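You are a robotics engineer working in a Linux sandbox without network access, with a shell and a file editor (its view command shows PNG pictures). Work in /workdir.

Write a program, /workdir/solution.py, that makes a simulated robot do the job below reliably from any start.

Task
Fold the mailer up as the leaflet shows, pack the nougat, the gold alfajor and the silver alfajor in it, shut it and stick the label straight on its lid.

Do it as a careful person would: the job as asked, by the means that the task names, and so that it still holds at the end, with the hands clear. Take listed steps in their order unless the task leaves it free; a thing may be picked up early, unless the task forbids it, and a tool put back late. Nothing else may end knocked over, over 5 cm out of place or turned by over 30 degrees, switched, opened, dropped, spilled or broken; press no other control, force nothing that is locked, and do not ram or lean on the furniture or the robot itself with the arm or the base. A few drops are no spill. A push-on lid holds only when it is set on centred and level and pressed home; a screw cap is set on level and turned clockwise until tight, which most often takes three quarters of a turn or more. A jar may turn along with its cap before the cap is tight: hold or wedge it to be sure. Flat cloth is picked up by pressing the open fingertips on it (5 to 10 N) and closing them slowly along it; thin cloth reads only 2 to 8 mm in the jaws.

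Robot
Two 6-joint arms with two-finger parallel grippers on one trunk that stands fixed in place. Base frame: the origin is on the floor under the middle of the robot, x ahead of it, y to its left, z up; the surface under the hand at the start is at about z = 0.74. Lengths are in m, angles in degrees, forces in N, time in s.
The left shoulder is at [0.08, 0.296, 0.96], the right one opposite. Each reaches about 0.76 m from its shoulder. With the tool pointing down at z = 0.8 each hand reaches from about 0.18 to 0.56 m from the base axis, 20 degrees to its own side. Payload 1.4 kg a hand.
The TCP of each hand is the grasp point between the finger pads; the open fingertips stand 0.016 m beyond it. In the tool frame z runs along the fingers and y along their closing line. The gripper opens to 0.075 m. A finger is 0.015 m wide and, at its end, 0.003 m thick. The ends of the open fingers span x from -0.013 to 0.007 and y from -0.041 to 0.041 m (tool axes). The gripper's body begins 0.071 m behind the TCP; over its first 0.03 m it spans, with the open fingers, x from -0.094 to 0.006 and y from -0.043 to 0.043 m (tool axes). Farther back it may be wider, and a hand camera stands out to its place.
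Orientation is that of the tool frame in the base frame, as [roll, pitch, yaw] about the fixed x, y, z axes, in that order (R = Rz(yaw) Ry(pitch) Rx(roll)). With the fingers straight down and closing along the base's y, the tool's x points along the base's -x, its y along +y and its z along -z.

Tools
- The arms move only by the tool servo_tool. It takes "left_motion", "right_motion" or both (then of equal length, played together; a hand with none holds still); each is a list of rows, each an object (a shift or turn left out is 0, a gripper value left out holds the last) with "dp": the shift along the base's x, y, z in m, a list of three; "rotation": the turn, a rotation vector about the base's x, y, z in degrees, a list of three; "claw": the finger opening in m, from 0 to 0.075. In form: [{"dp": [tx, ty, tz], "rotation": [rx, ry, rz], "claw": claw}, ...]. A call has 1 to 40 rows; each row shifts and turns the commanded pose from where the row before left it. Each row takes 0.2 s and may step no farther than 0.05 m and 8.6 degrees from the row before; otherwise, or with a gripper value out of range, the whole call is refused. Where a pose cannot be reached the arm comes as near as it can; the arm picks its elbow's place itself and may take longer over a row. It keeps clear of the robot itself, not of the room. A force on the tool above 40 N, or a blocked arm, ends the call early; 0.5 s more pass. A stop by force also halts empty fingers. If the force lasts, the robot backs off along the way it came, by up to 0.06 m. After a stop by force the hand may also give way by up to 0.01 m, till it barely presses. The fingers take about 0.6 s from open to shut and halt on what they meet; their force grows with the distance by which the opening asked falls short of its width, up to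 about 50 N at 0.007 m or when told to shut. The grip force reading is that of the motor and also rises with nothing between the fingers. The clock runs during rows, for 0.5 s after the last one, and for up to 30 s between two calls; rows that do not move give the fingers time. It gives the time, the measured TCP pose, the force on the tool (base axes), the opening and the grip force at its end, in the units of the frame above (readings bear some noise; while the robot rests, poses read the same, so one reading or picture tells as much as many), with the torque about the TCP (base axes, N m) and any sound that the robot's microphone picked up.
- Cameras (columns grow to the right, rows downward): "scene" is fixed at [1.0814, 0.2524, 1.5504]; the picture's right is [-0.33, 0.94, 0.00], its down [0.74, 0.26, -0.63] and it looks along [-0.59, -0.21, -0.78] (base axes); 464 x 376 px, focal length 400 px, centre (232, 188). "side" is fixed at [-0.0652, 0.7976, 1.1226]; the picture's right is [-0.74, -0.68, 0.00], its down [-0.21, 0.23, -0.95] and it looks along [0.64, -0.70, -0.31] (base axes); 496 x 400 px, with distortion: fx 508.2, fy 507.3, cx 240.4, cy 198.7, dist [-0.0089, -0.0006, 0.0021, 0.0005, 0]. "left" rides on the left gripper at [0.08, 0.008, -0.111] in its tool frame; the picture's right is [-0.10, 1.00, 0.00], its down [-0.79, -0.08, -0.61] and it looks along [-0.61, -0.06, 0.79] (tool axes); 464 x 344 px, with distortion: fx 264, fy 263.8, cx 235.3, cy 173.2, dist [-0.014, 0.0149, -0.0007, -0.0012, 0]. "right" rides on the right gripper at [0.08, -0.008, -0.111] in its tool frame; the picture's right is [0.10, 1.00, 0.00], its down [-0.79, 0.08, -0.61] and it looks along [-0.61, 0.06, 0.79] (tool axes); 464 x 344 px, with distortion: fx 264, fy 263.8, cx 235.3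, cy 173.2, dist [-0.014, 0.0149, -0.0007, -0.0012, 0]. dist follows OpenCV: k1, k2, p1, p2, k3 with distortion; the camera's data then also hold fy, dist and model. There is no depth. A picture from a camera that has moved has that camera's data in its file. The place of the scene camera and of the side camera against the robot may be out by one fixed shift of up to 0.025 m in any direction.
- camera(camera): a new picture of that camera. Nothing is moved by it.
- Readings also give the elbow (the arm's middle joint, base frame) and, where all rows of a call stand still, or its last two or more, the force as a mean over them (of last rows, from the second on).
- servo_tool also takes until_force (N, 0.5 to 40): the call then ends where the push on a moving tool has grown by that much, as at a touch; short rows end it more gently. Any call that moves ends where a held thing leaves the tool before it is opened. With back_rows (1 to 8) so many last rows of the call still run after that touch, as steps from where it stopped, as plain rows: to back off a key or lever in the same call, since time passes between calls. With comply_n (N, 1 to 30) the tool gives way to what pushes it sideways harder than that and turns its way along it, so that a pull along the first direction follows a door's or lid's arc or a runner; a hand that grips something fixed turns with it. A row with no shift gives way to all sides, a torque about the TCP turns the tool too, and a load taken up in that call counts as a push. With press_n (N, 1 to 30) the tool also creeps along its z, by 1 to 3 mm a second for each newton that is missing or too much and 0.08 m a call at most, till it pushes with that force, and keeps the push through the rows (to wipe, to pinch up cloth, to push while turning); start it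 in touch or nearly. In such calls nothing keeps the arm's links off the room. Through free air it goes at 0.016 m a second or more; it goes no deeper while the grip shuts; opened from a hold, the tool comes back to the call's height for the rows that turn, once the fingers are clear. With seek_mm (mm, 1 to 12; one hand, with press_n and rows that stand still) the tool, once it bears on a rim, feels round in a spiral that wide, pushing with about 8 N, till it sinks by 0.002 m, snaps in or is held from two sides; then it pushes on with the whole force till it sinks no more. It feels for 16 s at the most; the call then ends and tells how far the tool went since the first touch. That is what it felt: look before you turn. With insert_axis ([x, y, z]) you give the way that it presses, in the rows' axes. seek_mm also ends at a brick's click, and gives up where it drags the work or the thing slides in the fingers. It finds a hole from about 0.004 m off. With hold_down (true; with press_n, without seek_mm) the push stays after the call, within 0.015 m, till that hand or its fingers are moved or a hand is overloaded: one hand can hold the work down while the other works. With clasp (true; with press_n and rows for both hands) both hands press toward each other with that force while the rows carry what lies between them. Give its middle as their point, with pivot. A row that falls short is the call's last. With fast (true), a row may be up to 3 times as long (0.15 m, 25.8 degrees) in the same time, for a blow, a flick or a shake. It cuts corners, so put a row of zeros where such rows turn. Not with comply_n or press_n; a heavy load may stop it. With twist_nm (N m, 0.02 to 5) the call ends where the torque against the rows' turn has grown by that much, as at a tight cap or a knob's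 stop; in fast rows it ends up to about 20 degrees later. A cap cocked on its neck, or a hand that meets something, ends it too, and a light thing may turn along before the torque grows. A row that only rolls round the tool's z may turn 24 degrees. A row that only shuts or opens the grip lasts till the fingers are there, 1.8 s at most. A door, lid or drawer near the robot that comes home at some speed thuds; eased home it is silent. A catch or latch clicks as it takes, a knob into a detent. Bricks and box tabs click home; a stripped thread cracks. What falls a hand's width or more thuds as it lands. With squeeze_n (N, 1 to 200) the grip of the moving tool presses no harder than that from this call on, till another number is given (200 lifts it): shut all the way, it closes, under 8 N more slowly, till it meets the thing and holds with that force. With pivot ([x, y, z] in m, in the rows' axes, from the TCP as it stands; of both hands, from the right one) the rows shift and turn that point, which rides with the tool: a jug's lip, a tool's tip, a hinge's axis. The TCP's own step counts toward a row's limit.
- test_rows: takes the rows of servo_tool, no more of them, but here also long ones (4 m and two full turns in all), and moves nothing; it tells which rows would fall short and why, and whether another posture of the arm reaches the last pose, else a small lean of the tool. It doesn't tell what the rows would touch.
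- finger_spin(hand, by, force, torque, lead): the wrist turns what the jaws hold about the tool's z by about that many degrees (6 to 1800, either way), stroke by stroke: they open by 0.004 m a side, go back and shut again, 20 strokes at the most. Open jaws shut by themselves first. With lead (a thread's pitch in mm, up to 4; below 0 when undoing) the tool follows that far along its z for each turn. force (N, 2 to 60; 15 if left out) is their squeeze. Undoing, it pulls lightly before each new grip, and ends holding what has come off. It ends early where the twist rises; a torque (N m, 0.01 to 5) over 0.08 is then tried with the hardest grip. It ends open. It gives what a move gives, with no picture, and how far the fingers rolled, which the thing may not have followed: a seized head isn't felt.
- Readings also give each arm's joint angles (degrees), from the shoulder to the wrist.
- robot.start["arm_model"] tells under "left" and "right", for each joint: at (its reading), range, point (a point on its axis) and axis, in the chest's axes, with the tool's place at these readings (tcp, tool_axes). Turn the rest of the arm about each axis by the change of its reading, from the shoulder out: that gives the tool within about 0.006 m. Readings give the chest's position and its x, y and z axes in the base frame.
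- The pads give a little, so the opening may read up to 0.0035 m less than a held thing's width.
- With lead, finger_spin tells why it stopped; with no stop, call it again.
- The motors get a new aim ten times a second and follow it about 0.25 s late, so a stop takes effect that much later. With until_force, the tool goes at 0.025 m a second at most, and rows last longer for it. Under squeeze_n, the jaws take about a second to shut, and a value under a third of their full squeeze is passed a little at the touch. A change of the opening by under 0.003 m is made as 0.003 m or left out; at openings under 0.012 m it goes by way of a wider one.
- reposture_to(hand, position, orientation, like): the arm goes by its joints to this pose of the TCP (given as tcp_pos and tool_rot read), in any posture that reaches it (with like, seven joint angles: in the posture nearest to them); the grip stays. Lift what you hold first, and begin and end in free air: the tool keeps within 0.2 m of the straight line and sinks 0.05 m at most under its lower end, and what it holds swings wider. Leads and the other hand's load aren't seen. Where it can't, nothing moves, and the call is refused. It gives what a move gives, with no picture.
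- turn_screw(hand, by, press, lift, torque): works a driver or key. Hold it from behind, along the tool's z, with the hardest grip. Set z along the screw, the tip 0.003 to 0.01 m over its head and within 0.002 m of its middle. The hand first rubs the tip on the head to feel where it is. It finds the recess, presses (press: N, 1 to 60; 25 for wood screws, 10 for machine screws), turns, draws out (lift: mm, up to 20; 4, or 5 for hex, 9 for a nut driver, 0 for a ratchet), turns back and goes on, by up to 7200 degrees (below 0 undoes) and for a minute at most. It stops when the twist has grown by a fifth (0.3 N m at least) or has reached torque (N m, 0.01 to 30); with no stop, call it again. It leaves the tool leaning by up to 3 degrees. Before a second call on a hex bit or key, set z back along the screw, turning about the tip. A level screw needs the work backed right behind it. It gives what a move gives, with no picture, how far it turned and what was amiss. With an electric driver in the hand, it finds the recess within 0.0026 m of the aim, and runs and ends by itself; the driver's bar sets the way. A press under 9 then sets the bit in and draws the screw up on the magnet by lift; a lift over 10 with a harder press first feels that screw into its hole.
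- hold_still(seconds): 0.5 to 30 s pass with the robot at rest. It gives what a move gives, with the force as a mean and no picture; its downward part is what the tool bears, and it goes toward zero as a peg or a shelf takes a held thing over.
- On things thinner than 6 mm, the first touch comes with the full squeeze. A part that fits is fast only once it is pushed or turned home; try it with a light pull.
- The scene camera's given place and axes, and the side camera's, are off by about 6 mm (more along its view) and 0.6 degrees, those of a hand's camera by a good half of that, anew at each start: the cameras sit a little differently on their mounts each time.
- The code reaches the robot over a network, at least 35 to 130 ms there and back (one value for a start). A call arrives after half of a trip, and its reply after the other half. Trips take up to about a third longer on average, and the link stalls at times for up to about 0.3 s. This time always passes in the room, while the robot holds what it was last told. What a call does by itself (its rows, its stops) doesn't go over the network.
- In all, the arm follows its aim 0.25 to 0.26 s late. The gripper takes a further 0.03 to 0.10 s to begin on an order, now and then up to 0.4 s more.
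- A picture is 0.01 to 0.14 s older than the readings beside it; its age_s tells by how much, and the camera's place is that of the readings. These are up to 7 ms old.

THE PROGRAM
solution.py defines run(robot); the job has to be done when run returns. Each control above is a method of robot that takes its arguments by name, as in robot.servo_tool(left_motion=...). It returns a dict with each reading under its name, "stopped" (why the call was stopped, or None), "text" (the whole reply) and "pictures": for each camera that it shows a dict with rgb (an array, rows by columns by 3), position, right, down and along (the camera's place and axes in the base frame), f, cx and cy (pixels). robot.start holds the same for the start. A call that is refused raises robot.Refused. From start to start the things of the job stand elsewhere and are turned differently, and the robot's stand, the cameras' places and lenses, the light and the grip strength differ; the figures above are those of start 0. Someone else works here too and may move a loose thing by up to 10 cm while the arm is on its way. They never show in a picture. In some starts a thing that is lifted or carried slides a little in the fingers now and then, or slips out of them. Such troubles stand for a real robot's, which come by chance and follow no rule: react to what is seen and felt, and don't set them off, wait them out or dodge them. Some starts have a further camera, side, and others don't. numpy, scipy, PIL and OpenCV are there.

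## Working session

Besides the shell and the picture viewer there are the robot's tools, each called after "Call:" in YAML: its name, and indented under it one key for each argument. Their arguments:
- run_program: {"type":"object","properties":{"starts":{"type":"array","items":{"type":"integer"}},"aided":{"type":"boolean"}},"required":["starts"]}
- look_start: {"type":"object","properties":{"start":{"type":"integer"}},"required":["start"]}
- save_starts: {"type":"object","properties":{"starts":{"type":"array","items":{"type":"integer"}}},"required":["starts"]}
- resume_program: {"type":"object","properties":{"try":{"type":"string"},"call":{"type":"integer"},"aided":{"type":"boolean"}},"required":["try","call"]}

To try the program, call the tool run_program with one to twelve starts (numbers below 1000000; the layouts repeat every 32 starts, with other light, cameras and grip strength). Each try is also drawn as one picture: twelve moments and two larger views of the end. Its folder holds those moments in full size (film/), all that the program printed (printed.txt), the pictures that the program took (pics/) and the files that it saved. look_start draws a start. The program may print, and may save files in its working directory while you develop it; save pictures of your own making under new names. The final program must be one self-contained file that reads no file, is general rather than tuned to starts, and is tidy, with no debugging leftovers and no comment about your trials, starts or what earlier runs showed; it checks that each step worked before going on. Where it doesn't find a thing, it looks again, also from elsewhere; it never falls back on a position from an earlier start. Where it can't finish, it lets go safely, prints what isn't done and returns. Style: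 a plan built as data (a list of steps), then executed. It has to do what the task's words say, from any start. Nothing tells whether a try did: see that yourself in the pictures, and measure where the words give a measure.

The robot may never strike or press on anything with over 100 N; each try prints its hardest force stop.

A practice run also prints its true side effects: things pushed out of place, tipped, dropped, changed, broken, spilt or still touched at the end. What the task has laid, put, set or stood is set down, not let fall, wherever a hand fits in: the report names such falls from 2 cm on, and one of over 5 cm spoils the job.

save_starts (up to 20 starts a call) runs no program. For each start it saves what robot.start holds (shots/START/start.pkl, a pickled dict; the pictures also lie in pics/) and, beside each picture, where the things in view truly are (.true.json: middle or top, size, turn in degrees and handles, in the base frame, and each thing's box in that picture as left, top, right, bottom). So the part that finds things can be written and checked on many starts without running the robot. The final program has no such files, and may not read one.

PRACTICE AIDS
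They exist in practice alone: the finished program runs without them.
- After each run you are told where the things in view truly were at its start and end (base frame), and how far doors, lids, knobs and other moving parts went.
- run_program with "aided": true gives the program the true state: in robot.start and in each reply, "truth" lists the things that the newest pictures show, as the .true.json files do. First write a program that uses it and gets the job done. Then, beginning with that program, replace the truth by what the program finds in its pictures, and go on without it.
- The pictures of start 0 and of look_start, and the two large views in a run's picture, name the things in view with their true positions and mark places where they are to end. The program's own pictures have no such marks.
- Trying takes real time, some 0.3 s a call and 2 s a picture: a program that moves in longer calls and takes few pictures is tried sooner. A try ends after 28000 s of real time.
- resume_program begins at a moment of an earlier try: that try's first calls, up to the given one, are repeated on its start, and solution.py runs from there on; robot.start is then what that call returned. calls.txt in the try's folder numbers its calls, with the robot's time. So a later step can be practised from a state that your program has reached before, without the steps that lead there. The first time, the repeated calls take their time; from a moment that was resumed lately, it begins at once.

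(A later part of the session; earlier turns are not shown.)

```bash
cd /workdir; cat src/d_robot.py; cat exp/drive.py; cat go.sh; cat final.sh
```

```text
# ---------------------------------------------------------------- the robot

TIP = 0.016
FRICTION = np.radians([0.41, 0.32, 0.48, 1.0, 0.92, 0.93])
FRICTION_PER_LOAD = np.radians([0, 0.14, 0.13, 0.14, 0, 0])
SCATTER = np.radians([0.12, 0.2, 0.3, 0.3, 0.15, 0.15])
BACKLASH = np.radians([0.13, 0.10, 0.06, 0.17, 0.12, 0.14])
STIFFNESS = vec(80, 80, 80, 10, 10, 10)
ROW_TIME = 0.2


class Unfinished(Exception):
    """A step could not be done."""


class Stop:
    """A point of a hand's path: its pose, its jaw opening, the force that it exerts at a spot of the tool,
    and what its fingers may touch. The pose may be an array of candidates."""

    def __init__(self, tool, claw=None, force=(0, 0, 0), touch=(), spot=(0, 0, TIP)):
        self.tool, self.claw, self.force, self.touch, self.spot = tool, claw, np.asarray(force, float), touch, spot

    def load(self):
        return np.r_[self.force, self.spot]

    def but(self, shift=(0, 0, 0), **changes):
        other = copy.copy(self)
        other.__dict__.update(changes)
        other.tool = pose(other.tool[..., :3, 3] + shift, other.tool[..., :3, :3])
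        return other

    def carried(self, motion):
        return self.but(tool=motion @ self.tool)

    def back(self, distance):
        """Drawn back along the fingers, without force."""
        return self.but(self.tool[..., :3, 2] * -np.asarray(distance)[..., None], force=np.zeros(3))


class Hand:
    """One arm: what its motors read, where it was told to be, and where its tool truly is."""

    def __init__(self, name, start):
        self.name, self.side = name, SIDES[name]
        self.chain = Chain(start["arm_model"][name], np.array(start["chest position"]))
        self.offset = np.zeros(6)
        self.lean = np.zeros(6)
        self.habit = np.tile([1.0, 0.0], (6, 1))
        self.habit_doubt = np.tile(np.diag([0.15, math.radians(0.25)]) ** 2, (6, 1, 1))
        self.calibrated, self.adrift, self.carries, self.grip = False, False, None, None
        self.read(start)
        self.aim = self.reading.copy()
        self.goal = self.tool()
        self.claw, self.load, self.touch = self.opening, np.zeros(6), ()
        self.mount = self.nominal_mount = inv(self.reading) @ View(start["pictures"][name]).given

    def read(self, reply):
        name = self.name
        turn = Rotation.from_euler("xyz", reply[name + "_tool_rot"], degrees=True).as_matrix()
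        self.reading = pose(reply[name + "_tcp_pos"], turn)
        self.motor = self.chain.inverse(self.reading, np.radians(reply[name + "_joint angles"])[Chain.JOINTS], rounds=3)[0]
        self.opening, self.squeeze = float(reply[name + "_grip_width"]), float(reply[name + "_grip_force"])
        self.wrench = np.r_[reply[name + "_contact_force"], reply[name + "_torque"]]  #dev

    def joints(self):
        return self.motor + self.offset - BACKLASH * self.lean

    def tool(self):
        return self.chain.forward(self.joints())

    def limits(self, spare=0.0):
        low = self.chain.low + self.offset + 0.035
        low[2] = max(low[2], math.radians(21))
        return low + spare, self.chain.high + self.offset - 0.035 - spare

    def solve(self, target, seed=None, spare=0.0):
        """True joint angles for a pose, and by how much it is missed; spare keeps them off their limits."""
        limits = self.limits(spare)
        return self.chain.inverse(target, np.clip(self.chain.postures(target)[0], *limits) if seed is None else seed, limits)

    def band(self, q):
        return FRICTION + FRICTION_PER_LOAD * np.abs(self.chain.load(q))

    def lead(self, q, lean):
        """How far a command has to be ahead of the motors to keep them going that way."""
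        return self.habit[:, 0] * self.band(q) * lean + self.habit[:, 1]

    def asked(self):
        return self.chain.inverse(self.aim, self.motor)[0]

    def learn(self, moved):
        """Adapts the friction's size and bias to how far the joints trail after a move through free air."""
        miss = self.asked() - self.motor - self.lead(self.motor, self.lean)
        for j, band in enumerate(self.band(self.motor)):
            if moved[j] and abs(miss[j]) < 0.02:
                slope = vec(band * self.lean[j], 1)
                spread = self.habit_doubt[j] @ slope
                gain = spread / (slope @ spread + SCATTER[j] ** 2)
                self.habit[j] += gain * miss[j]
                self.habit_doubt[j] -= 0.9 * np.outer(gain, spread)

    def held(self):
        """The stop at which the hand was last told to stay."""
        return Stop(self.goal, self.claw, self.load[:3], self.touch, self.load[3:])

    def command(self, q, lean, load):
        """The pose to ask for, so that the joints rest at q when they come from the side of lean and exert the load."""
        jac, tool = self.chain.jacobian(q)
        torques = jac.T @ np.r_[load[:3], np.cross(tool[:3, :3] @ load[3:], load[:3])]
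        wanted = q - self.offset + BACKLASH * lean + self.lead(q, lean) + torques / STIFFNESS
        return self.chain.forward(np.clip(wanted, self.chain.low + 0.006, self.chain.high - 0.006))

    def push(self):
        """The force that the tool exerts, as far as the joints' lag shows it while they move."""
        torque = STIFFNESS * (self.asked() - self.motor - self.lead(self.motor, self.lean))
        weight = 1 / (STIFFNESS * SCATTER)
        return np.linalg.lstsq(self.chain.jacobian(self.motor)[0][:3].T * weight[:, None], torque * weight, rcond=None)[0]


def between(a, b, share):
    return nudge(a, gap(a, b) * share)


def row_of(step):
    return {"dp": step[:3].tolist(), "rotation": np.degrees(step[3:]).tolist()}


class Rig:
    """Moves the hands along paths of true tool poses and takes pictures whose poses are corrected."""

    def __init__(self, robot):
        self.robot = robot
        self.hands = {name: Hand(name, robot.start) for name in SIDES}
        self.left, self.right = self.hands["left"], self.hands["right"]
        self.fixed = [name for name in ("scene", "side") if name in robot.start["pictures"]]
        self.fixed_pose = {}
        self.card_green = {}
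        self.clicks = 0
        self.reply = robot.start  #dev

    def take(self, reply):
        self.reply = reply  #dev
        self.clicks += sum(line.count("click") for line in reply["text"].split("\n") if line.startswith("heard"))
        for hand in self.hands.values():
            hand.read(reply)
        return reply

    def play(self, commands, claws=None, **options):
        """Sends commanded poses, one a row, as many for each hand. Tells whether all rows ran."""
        rows = {hand: [] for hand in commands}
        last = {hand: hand.aim for hand in commands}
        for k in range(len(next(iter(commands.values())))):
            steps = {hand: gap(last[hand], poses[k]) for hand, poses in commands.items()}
            parts = int(max(max(np.linalg.norm(d[:3]) / 0.048, np.linalg.norm(d[3:]) / 0.145) for d in steps.values())) + 1
            for hand, d in steps.items():
                for _ in range(parts):
                    row = row_of(d / parts)
                    if claws and hand in claws:
                        hand.claw = row["claw"] = float(np.clip(claws[hand][k], 0, 0.075))
                    rows[hand].append(row)
                last[hand] = commands[hand][k]
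        count = len(next(iter(rows.values())))
        for first in range(0, count, 40):
            motions = {hand.name + "_motion": part[first:first + 40] for hand, part in rows.items()}
            reply = self.take(self.robot.servo_tool(**motions, **options))
            if reply["stopped"] or "out of reach" in reply["text"]:
                trace("cut short", reply["stopped"], [line for line in reply["text"].split("\n") if "reach" in line])  #dev
                self.recover(commands)
                return False
        for hand in commands:
            hand.aim = last[hand]
        return True

    def allows(self, hand, commands):
        """Whether the robot finds that these commanded poses keep clear of itself."""
        poses = [hand.aim] + commands[::-(len(commands) // 40 + 1)][::-1]
        reply = self.robot.test_rows(**{hand.name + "_motion": [row_of(gap(*pair)) for pair in zip(poses, poses[1:])]})
        return "would meet" not in reply["text"]

    def anchor(self, hand):
        """Commands the pose where the hand is, so that its aim is known again."""
        hand.aim, hand.goal, hand.load = hand.reading.copy(), hand.tool(), np.zeros(6)
        turn = Rotation.from_matrix(hand.aim[:3, :3]).as_euler("xyz", degrees=True)
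        try:
            self.take(self.robot.reposture_to(hand=hand.name, position=hand.aim[:3, 3].tolist(), orientation=turn.tolist()))
            hand.adrift = False
        except self.robot.Refused:
            trace("anchor refused")  #dev
            hand.adrift = True

    def recover(self, moved):
        """A call that ends early resets the aims of both hands. A hand that was only bearing down takes up its load again."""
        for hand in self.hands.values():
            held = hand.held()
            self.anchor(hand)
            if hand not in moved and held.force.any():
                self.move({hand: held}, 0.05, jaws=False)

    def follow(self, tracks, rest=1, jaws=True, probe=False, **options):
        """Runs tracks of rows (true joint angles, opening, load), leading each joint by its friction; with probe, only if the robot allows."""
        commands, claws = {}, {}
        for hand, track in tracks.items():
            track = track + track[-1:] * rest
            lean, before, commands[hand] = hand.lean.copy(), hand.joints(), []
            for q, _, load in track:
                moving = np.abs(q - before) > 0.002
                lean = np.where(moving, np.sign(q - before), lean)
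                before = np.where(moving, q, before)
                commands[hand].append(hand.command(q, lean, load))
            if probe and not self.allows(hand, commands[hand]):
                return False
            claws[hand] = [claw for _, claw, _ in track]
            hand.lean, hand.goal, hand.load = lean, hand.chain.forward(track[-1][0]), track[-1][2]
        return self.play(commands, claws if jaws else None, **options)

    def move(self, paths, speed=0.12, free=False, **options):
        """Takes each hand through its stops: on straight lines, or by its joints where free."""
        paths = {hand: path if isinstance(path, list) else [path] for hand, path in paths.items()}
        legs = max(len(path) for path in paths.values())
        tracks = {hand: [] for hand in paths}
        at = {}
        for hand in paths:
            begin = hand.held() if hand.load[:3].any() else Stop(hand.tool(), hand.claw)
            at[hand] = (begin, hand.solve(begin.tool, hand.joints())[0])
        for leg in range(legs):
            ends, count = {}, 1
            for hand, path in paths.items():
                (begin, q), end = at[hand], path[min(leg, len(path) - 1)]
                q_end = hand.solve(end.tool, None if free else q)[0]
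                miss = np.linalg.norm(gap(hand.chain.forward(q_end), end.tool) * (1, 1, 1, 0.1, 0.1, 0.1))  #dev
                if miss > 0.002:  #dev
                    trace("miss", hand.name, round(miss, 4), np.degrees(q_end).round())  #dev
                ends[hand] = (end.but(claw=begin.claw if end.claw is None else end.claw), q_end)
                way = gap(begin.tool, end.tool)
                way = max(np.linalg.norm(way[:3]), 0.2 * np.linalg.norm(way[3:]), 0.2 * np.abs(q_end - q).max())
                count = max(count, math.ceil(way / (speed * ROW_TIME)), math.ceil(np.linalg.norm(end.force - begin.force) / 4))
            shares = np.arange(1, count + 1) / count
            if leg == legs - 1 and speed > 0.05:
                shares = np.r_[shares[:-1], 1 - 0.45 / count, 1 - 0.12 / count, 1]
            for hand in paths:
                (begin, q), (end, q_end) = at[hand], ends[hand]
                for share in shares:
                    q = at[hand][1] + (q_end - at[hand][1]) * share if free else hand.solve(between(begin.tool, end.tool, share), q)[0]
                    claw = begin.claw + (end.claw - begin.claw) * (np.clip(2.5 * share - 1, 0, 1) if free else share)
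                    tracks[hand].append((q, claw, begin.load() + (end.load() - begin.load()) * share))
                at[hand] = (end, q)
        for hand, path in paths.items():
            hand.touch = path[-1].touch
        done = self.follow(tracks, **options)
        if done and free:
            for hand, track in tracks.items():
                hand.learn(np.abs(track[-1][0] - track[-6:][0][0]) > 0.03)
        return done

    def insist(self, paths, speed, **options):
        """A move that is taken up again if it was cut short."""
        return self.move(paths, speed, **options) or self.move(paths, speed, **options)

    def grip(self, hand, opening, **options):
        """Moves the jaws alone."""
        self.play({hand: [hand.aim] * 3}, {hand: [opening] * 3}, **options)

    def wait(self, seconds):
        if self.take(self.robot.hold_still(seconds=seconds))["stopped"]:
            self.recover(())

    def settle(self, hands, within=0.001, tries=3):
        """Corrects what friction has left between the hands and their goals."""
        for _ in range(tries):
            off = [h for h in hands if np.linalg.norm(gap(h.tool(), h.goal)[:3]) > within]
            if not off:
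                return
            commands = {}
            for hand in off:
                error = hand.solve(hand.goal, hand.joints())[0] - hand.joints()
                wrong = np.abs(error) > 0.0015
                turning = wrong & (error * hand.lean <= 0)
                hand.lean = np.where(turning, np.sign(error), hand.lean)
                lead, needed = hand.asked() - hand.motor, hand.lead(hand.motor, hand.lean)
                lead = np.where(turning, needed + 2 * BACKLASH * hand.lean, np.where(wrong, (lead + needed) / 2, lead))
                wanted = np.clip(hand.motor + lead + error * wrong, hand.chain.low + 0.006, hand.chain.high - 0.006)
                commands[hand] = [hand.chain.forward(wanted)] * 2
            self.play(commands)

    def view(self, name, picture=None):
        """A picture from a camera, with its best known pose and the robot marked as hiding what it covers."""
        view = View(picture or self.robot.camera(camera=name)["pictures"][name])
        own = self.hands.get(name)
        if own:
            view.motor, view.lean = own.motor.copy(), own.lean.copy()
            points, axes, tool = own.chain.frames(own.joints())
            camera = tool @ own.mount
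            jac = np.vstack([np.cross(axes, camera[:3, 3] - points).T, axes.T])
            doubt = np.radians([0.12, 0.12, 0.15, 0.2, 0.2, 0.25] if own.calibrated else [1.5, 1.5, 1.5, 2, 2, 4])
            floor = [0.0005] * 3 + [0.001] * 3 if own.calibrated else [0.004] * 3 + [0.005] * 3
            view.expect(camera, jac @ np.diag(doubt ** 2) @ jac.T + np.diag(floor) ** 2)
        elif name in self.fixed_pose:
            view.expect(*self.fixed_pose[name])
        for hand in self.hands.values():
            points, _, tool = hand.chain.frames(hand.joints())
            exact = hand.calibrated and (own or name in self.fixed_pose)
            margin = 0.003 if exact and hand is own else 0.006 if exact or hand is own else 0.015
            for piece in gripper_pieces(hand.opening)[:-3 if hand is own else None]:
                view.hide(apply(tool, piece), margin)
            if hand is not own:
                for a, b in ((1, 2), (2, 3), (3, 5), (4, 5)):
                    view.hide(np.array([points[a], points[b], points[b] + 1e-3]), 0.045)
        if name not in self.card_green and card_colour(view) is not None:
            self.card_green[name] = card_colour(view)
        view.judge_by(self.card_green.get(name, CARD_GREEN))
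        view.name = name
        return view
FORCE=globals().get('FORCE',())
def run(robot):
    global LOG
    LOG=open('log.txt','w'); cv2.setNumThreads(1)
    STEPS=all_steps(); BEGIN=[]
    for _,steps in plan(): BEGIN+=[len(BEGIN)]*len(steps)
    if FROM is None:
        job=Job(Rig(Counted(robot))); k=0
    else:
        job=load(robot,'/workdir/runs/%s_start%d/state_%s.pkl'%(FROM[0],start_number(),FROM[1])); k=globals().get('FIRST') or int(FROM[1].rstrip('x'))
    if globals().get('PARK'): job.park(); save(job,'parked')
    mishaps={}; again=False
    while k<min(UNTIL,len(STEPS)):
        WATCH[:]=[getattr(STEPS[k],'name','')]; trace('STEP',k,type(STEPS[k]).__name__)
        try:
            if again: again=False; start_over(job)
            if k in FORCE: STEPS[k].done(job); STEPS[k].perform(job)
            execute(job,STEPS[k])
        except Unfinished as e:
            trace('UNFINISHED',k,e); print('UNFINISHED',k,type(STEPS[k]).__name__,e); save(job,'u%d'%k)
            mishaps[BEGIN[k]]=mishaps.get(BEGIN[k],0)+1
            if mishaps[BEGIN[k]]<4: k=BEGIN[k]; again=True; continue
            shots(job); stand_clear(job); break
        except Exception:
            import traceback; trace(traceback.format_exc()); print(traceback.format_exc()[-700:]); shots(job); break
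        k+=1; save(job,str(k))
    if k==len(STEPS): stand_clear(job); shots(job)
    print('reached',k,'sim %.0f real %.0f cpu %.0f'%(job.rig.reply['time'],time.time()-T0,time.process_time()))
#!/bin/bash
# go.sh UNTIL [RUN STATE] : build the driver
cd /workdir
if [ -z "$2" ]; then echo "FROM=None; UNTIL=$1" > /tmp/cfg.py; else echo "FROM=('$2','$3'); UNTIL=$1" > /tmp/cfg.py; grep -H "== saved $3 " runs/$2_start*/log.txt; fi
echo "$EXTRA" >> /tmp/cfg.py
./build.sh exp/steps.py /tmp/cfg.py exp/drive.py
#!/bin/bash
# final.sh : the program without development lines
cd /workdir; cat src/*.py | grep -v '#dev$' | python3 -c "
import sys,re
s=sys.stdin.read(); s=re.sub(r'\n{4,}','\n\n\n',s); sys.stdout.write(s)" > solution.py
python3 - <<'PY'
import ast,builtins,re
s=open('/workdir/solution.py').read(); t=ast.parse(s)
names=[n for n in ast.walk(t) if isinstance(n,ast.Name)]
stored={n.id for n in names if not isinstance(n.ctx,ast.Load)}|{a.arg for n in ast.walk(t) if isinstance(n,ast.arguments) for a in n.args+n.kwonlyargs+[x for x in (n.vararg,n.kwarg) if x]}
defs={n.name for n in ast.walk(t) if isinstance(n,(ast.FunctionDef,ast.ClassDef))}
imps={(a.asname or a.name) for n in ast.walk(t) if isinstance(n,(ast.Import,ast.ImportFrom)) for a in n.names}
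exc={n.name for n in ast.walk(t) if isinstance(n,ast.ExceptHandler)}
loaded={n.id for n in names if isinstance(n.ctx,ast.Load)}; attrs={n.attr for n in ast.walk(t) if isinstance(n,ast.Attribute) and isinstance(n.ctx,ast.Load)}
print('undefined',loaded-stored-defs-imps-exc-set(dir(builtins)))
print('unused',sorted((defs|imps|stored)-loaded-attrs-{'run','__init__','__getitem__','_'}))
print('unread attrs',sorted({n.attr for n in ast.walk(t) if isinstance(n,ast.Attribute) and isinstance(n.ctx,ast.Store)}-attrs))
for f in ast.walk(t):
    if isinstance(f,ast.FunctionDef):
        st={n.id for n in ast.walk(f) if isinstance(n,ast.Name) and isinstance(n.ctx,ast.Store)}; ld={n.id for n in ast.walk(f) if isinstance(n,ast.Name) and isinstance(n.ctx,ast.Load)}
        if st-ld-{'_'}: print('local unused',f.name,st-ld-{'_'})
print(len(s.split('\n')),'lines', 'dev' in re.findall(r'#(\w+)',s))
PY
```

```bash
cd /workdir; cat lg.sh; cat /tmp/rolls.py; ls runs | tail -30; python3 /tmp/rolls.py 076; python3 /tmp/rolls.py 075 | head -40
```

```text
#!/bin/bash
# lg.sh RUN FROMSTEP TOSTEP [all]
f=/workdir/runs/$1/log.txt
awk -v a=$2 -v b=$3 '/^STEP /{on=($2>=a && $2<=b)} on' $f | grep -v -E "^== saved|^cut short|^left \[|^right \[|^scene \[|^calibration" | { if [ -z "$4" ]; then grep -v -E "^  (down|press|near|opening|leave|ease|up|dwell|around|shut|fold|roll) "; else cat; fi; } | sed -E 's/ hold (u|v|heading|pitch|roll)=[-0-9.e]+//g; s/  look \[[^]]*\]/ L/; s/ cost [0-9.]+//; s/ (f|Lfe|Rfe|Lbe|Rbe) 8[0-5]\/(8[0-5]|\?)//g; s/ (f|Lfe|Rfe|Lbe|Rbe)8[0-5]//g; s/ Rlidw1 / /; s/, 0\.74[12]\]/]/' | cut -c1-180
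import sys,re,glob
for d in sys.argv[1:]:
  for f in sorted(glob.glob(f'/workdir/runs/{d}*/log.txt')):
    on=False; out=[]; n=0
    for line in open(f):
        if line.startswith('STEP'):
            on='Roll' in line
            if out: print(f.split('/')[3], ' '.join(out)[:330]); out=[]
        if not on: continue
        if line.startswith('PLAN Roll') and 'worst' in line:
            n+=1
            m=re.search(r"\[.(\w+)., (\d+)\].* worst ([\d.]+)",line); out.append(f'|{m[1][0]}{m[2]} w{m[3]}')
        elif 'tip under' in line:
            a=dict(re.findall(r'\b([LR][ito])(-?\d+)',line)); s=out[-1][1].upper() if out else 'L'
            m=re.search(r'off\[([^\]]*)\]',line)
            out.append(f"(t{a.get(s+'t','90')} i{a.get(s+'i','90')} o{a.get(s+'o','90')} off {','.join(m[1].split())})")
        elif line.startswith('  sq'):
            out.append(line.split()[1][3:]+'/'+line.split()[2])
        elif 'heard' in line: out.append('CLICK'*line.count('click'))
        elif line.startswith('  press'): out.append('p')
        elif line.startswith('  home'):
            a=dict(re.findall(r'\b([LR][ito])(-?\d+)',line)); out.append('home '+' '.join(k+v for k,v in a.items()))
    if out: print(f.split('/')[3], ' '.join(out)[:330])
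073_start162
073_start168
073_start173
073_start183
073_start190
074_start14
075_start192
075_start193
075_start194
075_start195
075_start197
075_start198
075_start201
075_start202
075_start203
075_start205
075_start215
075_start222
076_start192
076_start195
076_start198
076_start201
076_start203
076_start205
076_start215
076_start222
076_start229
076_start243
076_start251
076_start255
076_start192 |r30 w0.89 (t6 i6 o48 off 0,0,0) 090/6 p p p p CLICKCLICK p home Lo11
076_start192 |l30 w0.86 (t5 i4 o51 off 1,0,-2) 194/6 196/6 196/6 176/6 176/8 166/6 162/6 146/6 148/6 144/6 134/4 146/7 140/7 140/6 138/6 132/8 136/6 128/6 128/7 118/6 |l0 w1.00 (t58 i60 o52 off -2,-1,1) 000/17 |l0 w1.04 (t90 i59 o90 off -1,-2,1) 000/9
076_start192 |l0 w0.91 (t90 i58 o90 off -2,-2,1) 000/11 |l22 w0.86 (t90 i58 o90 off -2,-2,1) 000/8 |l0 w0.84 (t90 i59 o13 off -3,0,1) 000/6
076_start192 |l14 w0.92 (t90 i59 o90 off -3,-3,0) 000/0 |l0 w0.90 (t90 i59 o12 off -3,-4,1) 000/3 |l22 w0.96 (t90 i58 o90 off -5,-3,0) 000/9
076_start192 |l0 w0.95 (t90 i58 o10 off -4,-2,1) 000/3 |l22 w1.05 (t90 i57 o90 off -5,-4,0) 000/10 |l14 w1.45 |l14 w1.45
076_start198 |r30 w0.86 (t6 i6 o49 off -2,-3,-5) 083/30 085/21 086/19 086/17 091/6 p p p CLICKCLICK p home Lo11
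076_start198 |l30 w0.95 (t5 i4 o48 off 0,0,-2) 194/6 198/6 181/7 177/7 155/7 150/6 090/34 CLICKCLICK 094/8 p home 
076_start201 |r30 w0.86 (t7 i6 o46 off -4,-5,-6) 085/19 100/5 p p p p p p p p p p 093/6 p CLICKCLICK p home Lo11
076_start201 |l30 w0.86 (t6 i5 o46 off 1,3,-4) 203/8 187/8 163/7 153/6 126/6 105/4 CLICKCLICK p home 
076_start203 |r22 w0.97 (t7 i6 o46 off 0,-3,-6) 090/8 CLICKCLICK p home Lo7
076_start203 |l22 w0.92 (t7 i6 o48 off 0,2,-4) 204/6 192/6 178/7 141/8 094/8 CLICKCLICK p home 
076_start205 |r30 w0.86 (t7 i6 o46 off -2,-2,-5) 084/31 090/6 p p CLICKCLICK p home Lo11
076_start205 |l22 w0.82 (t6 i5 o44 off -3,5,-5) 216/7 202/9 182/6 168/7 151/8 087/36 090/27 095/9 CLICKCLICK p home 
076_start215 |r30 w0.87 (t7 i6 o47 off -3,-3,-5) 088/6 p p CLICKCLICK p home Lo11
076_start215 |l30 w0.92 (t6 i5 o49 off 2,2,0) 206/8 189/7 164/7 123/8 095/6 CLICKCLICK p home 
076_start222 |r22 w1.10 (t7 i6 o46 off 1,-4,-5) 084/32 095/5 p p p p p p p p p CLICKCLICK p home Lo7
076_start222 |l22 w0.82 (t6 i6 o48 off 1,3,-1) 199/8 185/7 164/6 140/8 123/6 098/6 CLICKCLICK p home 
076_start229 |r30 w0.86 (t7 i6 o46 off -1,-3,-6) 084/34 091/7 p p p p CLICKCLICK p home Lo11
076_start229 |l22 w0.97 (t6 i5 o44 off -1,3,-3) 175/5 175/6 160/6 144/7 137/6 137/6 125/4 125/8 118/4 129/7 129/7 129/6 091/21 091/25 CLICKCLICK 091/27 091/27 091/27 091/28 091/27 091/26
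076_start243 |r22 w0.94 (t7 i6 o47 off 0,0,0) 085/30 084/25 092/6 p p p p p p p p p p 084/23 090/7 p p p p p p p p p p 084/24 084/28 089/8 p CLICKCLICK p home Lo6
076_start243 |l30 w1.01 (t6 i5 o47 off 1,3,-3) 187/8 181/7 170/6 164/7 156/6 149/7 144/6 126/6 125/7 093/6 CLICKCLICK p home 
076_start251 |r22 w0.97 (t7 i6 o48 off 0,-2,-4) 090/7 CLICKCLICK p home Lo7
076_start251 |l30 w0.92 (t6 i5 o90 off 0,3,-1) 197/8 183/3 181/8 170/6 145/3 134/5 095/7 CLICKCLICK p home 
076_start255 |r30 w0.86 (t7 i6 o49 off -2,-4,-4) 087/34 090/8 CLICKCLICK p home Lo11
076_start255 |l22 w0.85 (t6 i5 o47 off 1,4,-3) 199/3 179/6 171/6 143/8 129/7 129/6 109/7 098/8 CLICKCLICK p home 
075_start192 |r30 w0.86 (t63 i86 o90 off -1,-5,-5) 084/23 084/23 084/20 100/4 p p p p p p p p p p 084/26 088/7 CLICKCLICK p home Lo10 Ri94 Rt86
075_start192 |l30 w1.02 (t99 i46 o90 off -8,2,-6) 204/7 198/7 192/8 184/7 164/8 160/6 140/6 122/4 |l30 w0.89 (t69 i48 o49 off 31,6,32) 006/0 |l30 w1.02 (t69 i51 o40 off 29,12,27) 160/4 132/6 108/21 000/39
075_start192 |l30 w0.86 (t67 i53 o43 off 26,8,27) 166/7 156/6 164/6 148/5 076/33 092/27 116/7 116/6 |l30 w0.86 (t74 i46 o37 off 28,18,25) 000/0 |l30 w0.86 (t69 i54 o32 off 27,19,24) 160/5 136/5 138/6 146/7 148/3 000/0
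075_start192 |l30 w0.98 (t72 i51 o36 off 25,15,24) 164/6 172/6 160/6 164/6 156/7 126/6 098/18 084/29 |l22 w0.93 (t68 i55 o36 off 26,13,24) 218/5 204/6 198/7 164/6 166/5 166/6 168/6 152/16 |l30 w0.93 (t68 i55 o34 off 29,16,24) 000/14
075_start193 |r30 w1.00 (t63 i83 o90 off -1,-2,-3) 084/36 090/6 p p p CLICKCLICK p home Lo11 Ri95 Rt85
075_start193 |l22 w0.93 (t99 i49 o90 off -7,2,-5) 195/7 174/5 151/7 120/8 092/8 CLICKCLICK p home Ri96 Rt85
075_start194 |r22 w0.82 (t49 i13 o90 off 1,0,0) 000/13 |r22 w1.14 (t68 i81 o90 off -3,-8,-6) 092/8 p p p p p p p p CLICKCLICK p home Lo7 Ri99 Rt81
075_start194 |l30 w0.87 (t98 i47 o90 off -6,1,-5) 180/4 170/4 163/7 152/7 140/6 112/6 095/6 CLICKCLICK p home Ri102 Rt78
075_start197 |r22 w0.82 (t65 i86 o90 off -2,-1,-6) 089/8 p p p p p p p p p p 093/8 p p p CLICKCLICK p home Lo7 Ri96 Rt85
075_start197 |l22 w1.03 (t98 i53 o90 off -8,0,-6) 193/8 175/6 158/8 143/7 097/6 CLICKCLICK p home Ri96 Rt84
075_start198 |r22 w0.82 (t62 i90 o90 off -2,-3,-5) 085/27 094/5 p p CLICKCLICK p home Lo7
075_start198 |l30 w1.01 (t99 i43 o90 off -6,-1,-3) 185/7 182/8 166/6 CLICKCLICK 091/20 094/8 p p p p p p p p p p 091/27 096/6 p p p p p p p p p p 090/29 |l30 w0.91 (t90 i90 o90 off -8,10,-7) 091/27 091/26 096/6 p p p p p p p p p p 092/22 096/6 p p p p p p p p p p 091/29 092/25 092/23 |l30 w1.01 (t90 i90 o90 off -8,11,-7) 096/7 p p p p p p p 
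075_start198 |l30 w1.04 (t93 i86 o90 off -6,10,-6) 092/24 091/25 096/6 p p p p p p p p p p 096/6 p p p p p p p p p p 090/28 091/25 095/6 p p p p p p p p p p 092/22 |l22 w1.03 (t93 i87 o90 off -8,10,-7) 092/23 092/24 096/6 p p p p p p p p p p 091/24 096/6 p p p p p p p p p p 090/29 096/6 p p p p p p p p p p 096/6 p p p p p p p p p p |l22 w1.0
075_start198 |l22 w1.04 (t90 i90 o90 off -9,10,-7) 092/24 096/6 p p p p p p p p p p 097/6 p p p p p p p p p p 092/22 097/6 p p p p p p p p p p 094/18 096/6 p p p p p p p p p p 091/27 |l30 w0.86 (t90 i90 o90 off -9,9,-7) 094/21 094/24 094/23 092/28 097/6 p p p p p p p p p p 092/27 097/6 p p p p p p p p p p 092/24 |l30 w1.06 (t90 i90 o90 off -
075_start201 |r22 w0.82 (t62 i90 o90 off -2,-4,-4) 084/34 092/7 p p CLICKCLICK p home Lo7 Ri96 Rt85
075_start201 |l22 w0.83 (t98 i49 o90 off -6,1,-5) 203/7 191/5 166/7 133/6 090/27 CLICKCLICK 095/8 p p p p p p p p p p 095/8 p p p p p p p p p p 092/27 |l30 w0.86 (t90 i90 o90 off -9,9,-8) 093/18 097/7 p p p p p p p p p p 092/29 096/8 p p p p p p p p p p 096/7 p p p p p p p p p p 095/8 p p p p p p p p p p 095/8 p p p p p p p p p p 095/7 p p p
075_start201 |l22 w0.82 (t90 i90 o90 off -8,8,-8) 095/8 p p p p p p p p p p 096/6 p p p p p p p p p p 093/19 095/8 p p p p p p p p p p 092/24 096/6 p p p p p p p p p p 095/8 p p p p p p p p p p 095/7 p p p p p p p p p p |l22 w0.89 (t93 i86 o90 off -8,8,-8) 095/8 p p p p p p p p p p 092/22 092/24 095/7 p p p p p p p p p p 095/8 p p p p p p p 
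075_start201 |l22 w1.01 (t90 i90 o90 off -9,5,-6) 096/8 p p p p p p p p p p 092/26 092/21 097/6 p p p p p p p p p p 092/24 096/6 p p p p p p p p p p 092/20 092/25 |l22 w1.00 (t90 i90 o90 off -9,6,-5) 095/18 092/24 096/8 p p p p p p p p p p 092/24 092/26 096/6 p p p p p p p p p p 096/7 p p p p p p p p p p 096/7 p p p p p p p p p p |l30 w0.86 
075_start202 |r22 w1.09 (t67 i84 o90 off 0,-3,-3) 086/34 092/6 p CLICKCLICK p home Lo6 Ri96 Rt85
075_start202 |l22 w0.87 (t98 i46 o90 off -6,-1,-5) 197/7 173/6 159/6 086/38 092/6 CLICKCLICK p home Ri97 Rt84
075_start203 |r22 w1.16 (t66 i80 o90 off -3,-1,-4) 182/5 167/6 129/7 125/7 122/6 104/8 p p p CLICKCLICK p home Lo6
075_start203 |l30 w0.86 (t98 i43 o90 off -3,0,-1) 175/6 164/5 153/7 148/5 123/8 119/7 120/6 113/6 |l30 w0.86 (t64 i55 o44 off 24,10,27) 000/0 |l22 w0.83 (t69 i52 o35 off 22,17,23) 155/6 161/6 167/6 154/6 164/6 160/6 167/6 165/6
075_start203 |l30 w0.92 (t64 i56 o42 off 22,9,26) 000/6 |l22 w0.91 (t67 i53 o44 off 22,9,26) 000/0 |l30 w0.92 (t65 i55 o45 off 22,8,27) 007/0
075_start203 |l30 w0.99 (t63 i56 o44 off 23,7,27) 006/0 |l30 w0.97 (t64 i56 o45 off 24,5,27) 000/21 |l30 w0.93 (t66 i53 o46 off 23,7,26) 000/17
075_start205 |r22 w0.82 (t29 i90 o90 off -6,-17,-13) 000/4 |r22 w0.82 (t29 i90 o90 off -6,-17,-14) 000/8 |r22 w0.82 (t30 i90 o90 off -6,-17,-14) 000/18
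075_start205 |r22 w0.82 |r22 w0.82 (t30 i1 o1 off -6,-25,-9) 339/7 339/6 333/6 336/7 339/5 333/6 339/6 342/6 |r22 w1.34 |r22 w1.96 |r30 w1.96
075_start205 |r30 w0.86 (t24 i-1 o90 off -9,-15,-14) 000/33 |r22 w0.82 |r30 w0.86 (t24 i-1 o90 off -7,-16,-13) 328/7 328/6 333/6 000/27 |r22 w0.82 (t24 i-1 o90 off -5,-18,-15) 325/6 333/6 000/25
075_start215 |r22 w0.84 (t73 i72 o90 off -2,0,-3) 095/7 p p CLICKCLICK p home Lo7
075_start215 |l22 w0.82 (t99 i48 o90 off -8,3,-10) 185/5 157/6 091/6 CLICKCLICK p home 
075_start222 |r22 w1.13 (t58 i90 o90 off -2,-2,-5) 091/7 p p p CLICKCLICK p home Lo7
075_start222 |l30 w0.87 (t98 i47 o90 off -7,-1,-5) 196/6 196/6 168/3 157/8 091/24 CLICKCLICK 095/6 p p p p p p p p p p 095/19 091/22 |l30 w0.92 (t90 i90 o90 off -10,6,-7) 095/20 091/25 091/27 095/7 p p p p p p p p p p 091/29 095/6 p p p p p p p p p p 091/26 091/22 |l30 w0.86 (t90 i90 o90 off -10,5,-6) 091/23 095/19 091/22 095/7 p p p p p p p
075_start222 |l30 w0.86 (t90 i87 o90 off -8,10,-8) 091/34 095/18 095/7 p p p p p p p p p p 091/29 091/28 091/26 095/8 p p p p p p p p p p 091/31 |l30 w0.86 (t90 i90 o90 off -11,8,-9) 095/7 p p p p p p p p p p 091/27 095/18 095/8 p p p p p p p p p p 091/28 095/7 p p p p p p p p p p 095/8 p p p p p p p p p p 095/7 p p p p p p p p p p |l30 w1.0
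075_start222 |l30 w0.86 (t90 i90 o90 off -11,8,-5) 095/18 091/34 091/25 095/18 098/6 p p p p p p p p p p 091/24 095/7 p p p p p p p p p p 091/29 |l22 w0.94 (t90 i90 o90 off -11,6,-4) 095/18 091/25 095/7 p p p p p p p p p p 095/6 p p p p p p p p p p 091/29 091/27 091/26 091/24 |l22 w0.87 (t90 i90 o90 off -10,6,-2) 091/26 095/6 p p p p p p p p
```

```bash
cd /workdir; cat devhead.py | head -220
```

```text
# ---- development only
import pickle, os, time, json
np.set_printoptions(precision=4, suppress=True, linewidth=200)
T0 = time.time(); SPENT={'t':0}
LOG=None
def trace(*a):
    print(*a, flush=True, file=LOG)
class Counted:
    """robot proxy which counts the calls"""
    def __init__(self, robot, n=0):
        self.r, self.n, self.start, self.Refused, self.truth, self.sounds = robot, n, robot.start, robot.Refused, {}, []
        self.note(robot.start)
    def note(self, rep):
        for t in rep.get('truth', []) or []: self.truth[t['name']] = t
        self.fresh = {t['name']: t for t in rep.get('truth', []) or []}
    def __getattr__(self, k):
        if k.startswith('__'): raise AttributeError(k)
        def f(**kw):
            t=time.time(); rep = getattr(self.r, k)(**kw); self.n += 1; self.note(rep); e=SPENT.setdefault(k,[0,0,0,0]); e[0]+=1; e[1]+=time.time()-t; e[2]+=len(rep.get('pictures') or {}); e[3]+=rep.get('time',0) and rep['time']-SPENT['t']; SPENT['t']=rep.get('time',SPENT['t'])
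            for line in rep['text'].split('\n'):
                if not line.startswith(('time', 'left_', 'right_', 'chest', 'left joints', 'right joints', 'taken', 'truth', 'stops so far')) and k != 'camera':
                    trace('   [%d %s] %s' % (self.n, k, line[:220]))
            return rep
        return f
def save(obj, tag):
    while os.path.exists('state_%s.pkl' % tag): tag += 'x'
    rig = obj if isinstance(obj, Rig) else obj.rig
    r = rig.robot; rig.robot = None
    d = {'obj': obj, 'n': r.n, 'truth': r.truth}
    import copyreg, io
    class P(pickle.Pickler):
        def reducer_override(self, o):
            if type(o).__name__ in DEVCLASSES and not isinstance(o, type):
                return (getattr, (_Ref(type(o).__name__), 'blank'), o.__dict__)
            if isinstance(o, _Ref): return (__import__('operator').itemgetter(0), ([o],))
            return NotImplemented
        def persistent_id(self, o):
            return o.name if isinstance(o, _Ref) else None
    P(open('state_%s.pkl' % tag, 'wb')).dump(d); rig.robot = r
    trace('== saved', tag, 'call', r.n, 'sim %.0f' % rig.reply['time'], 'real %.0f' % (time.time() - T0), {k:np.round(v).astype(int).tolist() for k,v in SPENT.items() if k!='t'})
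DEVCLASSES = ('Rig', 'Hand', 'Chain', 'Mailer', 'View', 'Job', 'Thing', 'Fit')
class _Ref:
    def __init__(self, name): self.name = name
    @property
    def blank(self): c = globals()[self.name]; return c.__new__(c)
def load_state(path):
    class U(pickle.Unpickler):
        def persistent_load(self, name): return _Ref(name)
    return U(open(path, 'rb')).load()
def load(robot, path):
    d = load_state(path); obj = d['obj']; rig = obj if isinstance(obj, Rig) else obj.rig
    rig.robot = Counted(robot, d['n']); rig.robot.truth = {**d['truth'], **rig.robot.truth}
    return obj
def short(n):
    return ''.join({'left':'L','right':'R','front':'f','back':'b','outer':'o','inner':'i','top':'t','ear':'e','wall':'','lid':'lid','wing':'w','tuck':'','flap':'flap','mailer':''}.get(w,w) for w in n.split())
WATCH=[]
def angles(rig):
    T=rig.robot.fresh; m=T.get('mailer')
    return ' '.join('%s%.0f'%(short(k),t['now']) for k,t in sorted(T.items()) if 'now' in t and abs(t['now'])>=0.5 and (abs(t['now']-90)>2.5 or 'lid' in k or 'flap' in k))+''.join(' %s%s'%(k[:4],t['centre']) for k,t in T.items() if k in WATCH)+(' M%s %.0f'%(m['centre'],m['yaw']+90) if m else '')
def tip_at(point, axes, at=(0, 0, 0.0146)):
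    return pose(np.asarray(point) - axes @ np.asarray(at, float), axes)
TRUE_NAME={'front':'mailer front wall','back':'mailer back wall','lid':'mailer lid','flap':'mailer tuck flap'}
for _s in SIDES: TRUE_NAME.update({f'{_s} front ear':f'mailer {_s} front ear',f'{_s} back ear':f'mailer {_s} back ear',f'{_s} outer':f'mailer {_s} outer wall',f'{_s} top':f'mailer {_s} wall top',f'{_s} inner':f'mailer {_s} inner wall',f'{_s} wing':f'mailer {_s} lid wing'})
def true_pose(m): return pose([*m['centre'][:2],0.7415],rot(EZ,m['yaw']+90))
def report(job,fit):
    T=job.rig.robot.fresh; M=job.mailer; out=''
    if 'mailer' in T and hasattr(job,'to_mine'):
        g=gap(job.to_mine@true_pose(T['mailer']),M.frame); out='err %.1f %.1f %.1f'%(g[0]*1e3,g[1]*1e3,math.degrees(g[5]))
    for n in NAMES[1:]:
        t=T.get(TRUE_NAME[n],{}).get('now')
        if (abs(M[n])>1 or (t and abs(t)>1.5)) and not (abs(M[n]-90)<3.5 and (t is None or abs(t-90)<2.5) and 'lid' not in TRUE_NAME[n]): out+=' %s %.0f/%s'%(short(TRUE_NAME[n]),M[n],'?' if t is None else '%.0f'%t)
    trace('  look',fit.agreement,out)
def show_plan(job,action,plans,cost,worst,p,way):
    if QUIET: return
    trace('PLAN',type(action).__name__,getattr(action,'panel',getattr(action,'name','')),[getattr(w,'name',w) for w in way],'cost %.2f worst %.2f'%(cost,worst),len(plans),' '.join('%s=%.3g'%kv for kv in p.items()),'call',getattr(job.rig.robot,'n',0))
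    if worst>0.97:
        judge.verbose=max(0.7,worst-0.05); judge(action.script(job,p,*way),job.solids(action.ignores),job.kept); judge.verbose=False
def true_fixtures(job,T):
    job.to_mine=X=job.mailer.frame@inv(true_pose(T['mailer']))
    for n in ('label feeder','label','nougat','gold alfajor','silver alfajor'):
        if n in T:
            b=(X@pose(T[n]['centre'],rot(EZ,T[n]['yaw'])),np.array(T[n]['size'])/2)
            if n.startswith('label'): job.fixtures[n]=b
            else: job.things[n]=Thing(n,b[0])
def tie_truth(job):
    T=getattr(job.rig.robot,'truth',{})
    if 'mailer' in T: job.to_mine=job.mailer.frame@inv(true_pose(T['mailer']))
def show_find(job,name,score,top):
    t=getattr(job.rig.robot,'truth',{}).get(name); out=''
    if t and hasattr(job,'to_mine'): out='err %s %.0f'%(((top[:3,3]-apply(job.to_mine,t['centre']))[:2]*1e3).round(),wrap(yaw_of(top)-yaw_of(job.to_mine)-t['yaw']-90*(name=='label'),180)*('alf' not in name))
    trace('  seek',name,'%.2f'%score,top[:2,3].round(3),'%.0f'%yaw_of(top),out)
def culprits(placed,around):
    out=[]
    for h,(c,touch) in placed.items():
        v={n:float(crowding(c,{n:b},touch+('table',)).max()) for n,b in around.items()}; v['table']=float(crowding(c,{'x':TRUNK},touch).max())
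        n=max(v,key=v.get)
        if v[n]>0.6: out.append(h.name[0]+':'+n)
    return out
def show_move(job,phases,paths):
    trace('  %-7s'%phases,' '.join('%s off%s F%s'%(h.name[0],(gap(h.goal,h.tool())[:3]@job.mailer.frame[:3,:3]*1e3).round().astype(int),(h.push()@job.mailer.frame[:3,:3]).round(1)) for h in paths).replace('  ',' '),angles(job.rig))
def start_number():
    return int(os.getcwd().split('start')[-1])
def all_truth(robot):
    T={}
    import glob
    for f in glob.glob('/workdir/shots/%d/pics/*.true.json'%(start_number()%32)):
        for t in json.load(open(f))['things']: T.setdefault(t['name'],t)
    T.update(robot.truth); return T
STEPWISE=(); QUIET=False

def shots(job):
    job.views()
    trace('   label',{k:v for k,v in job.rig.robot.fresh.get('label',{}).items() if k not in('box','name')},[h.opening for h in job.rig.hands.values()])
```

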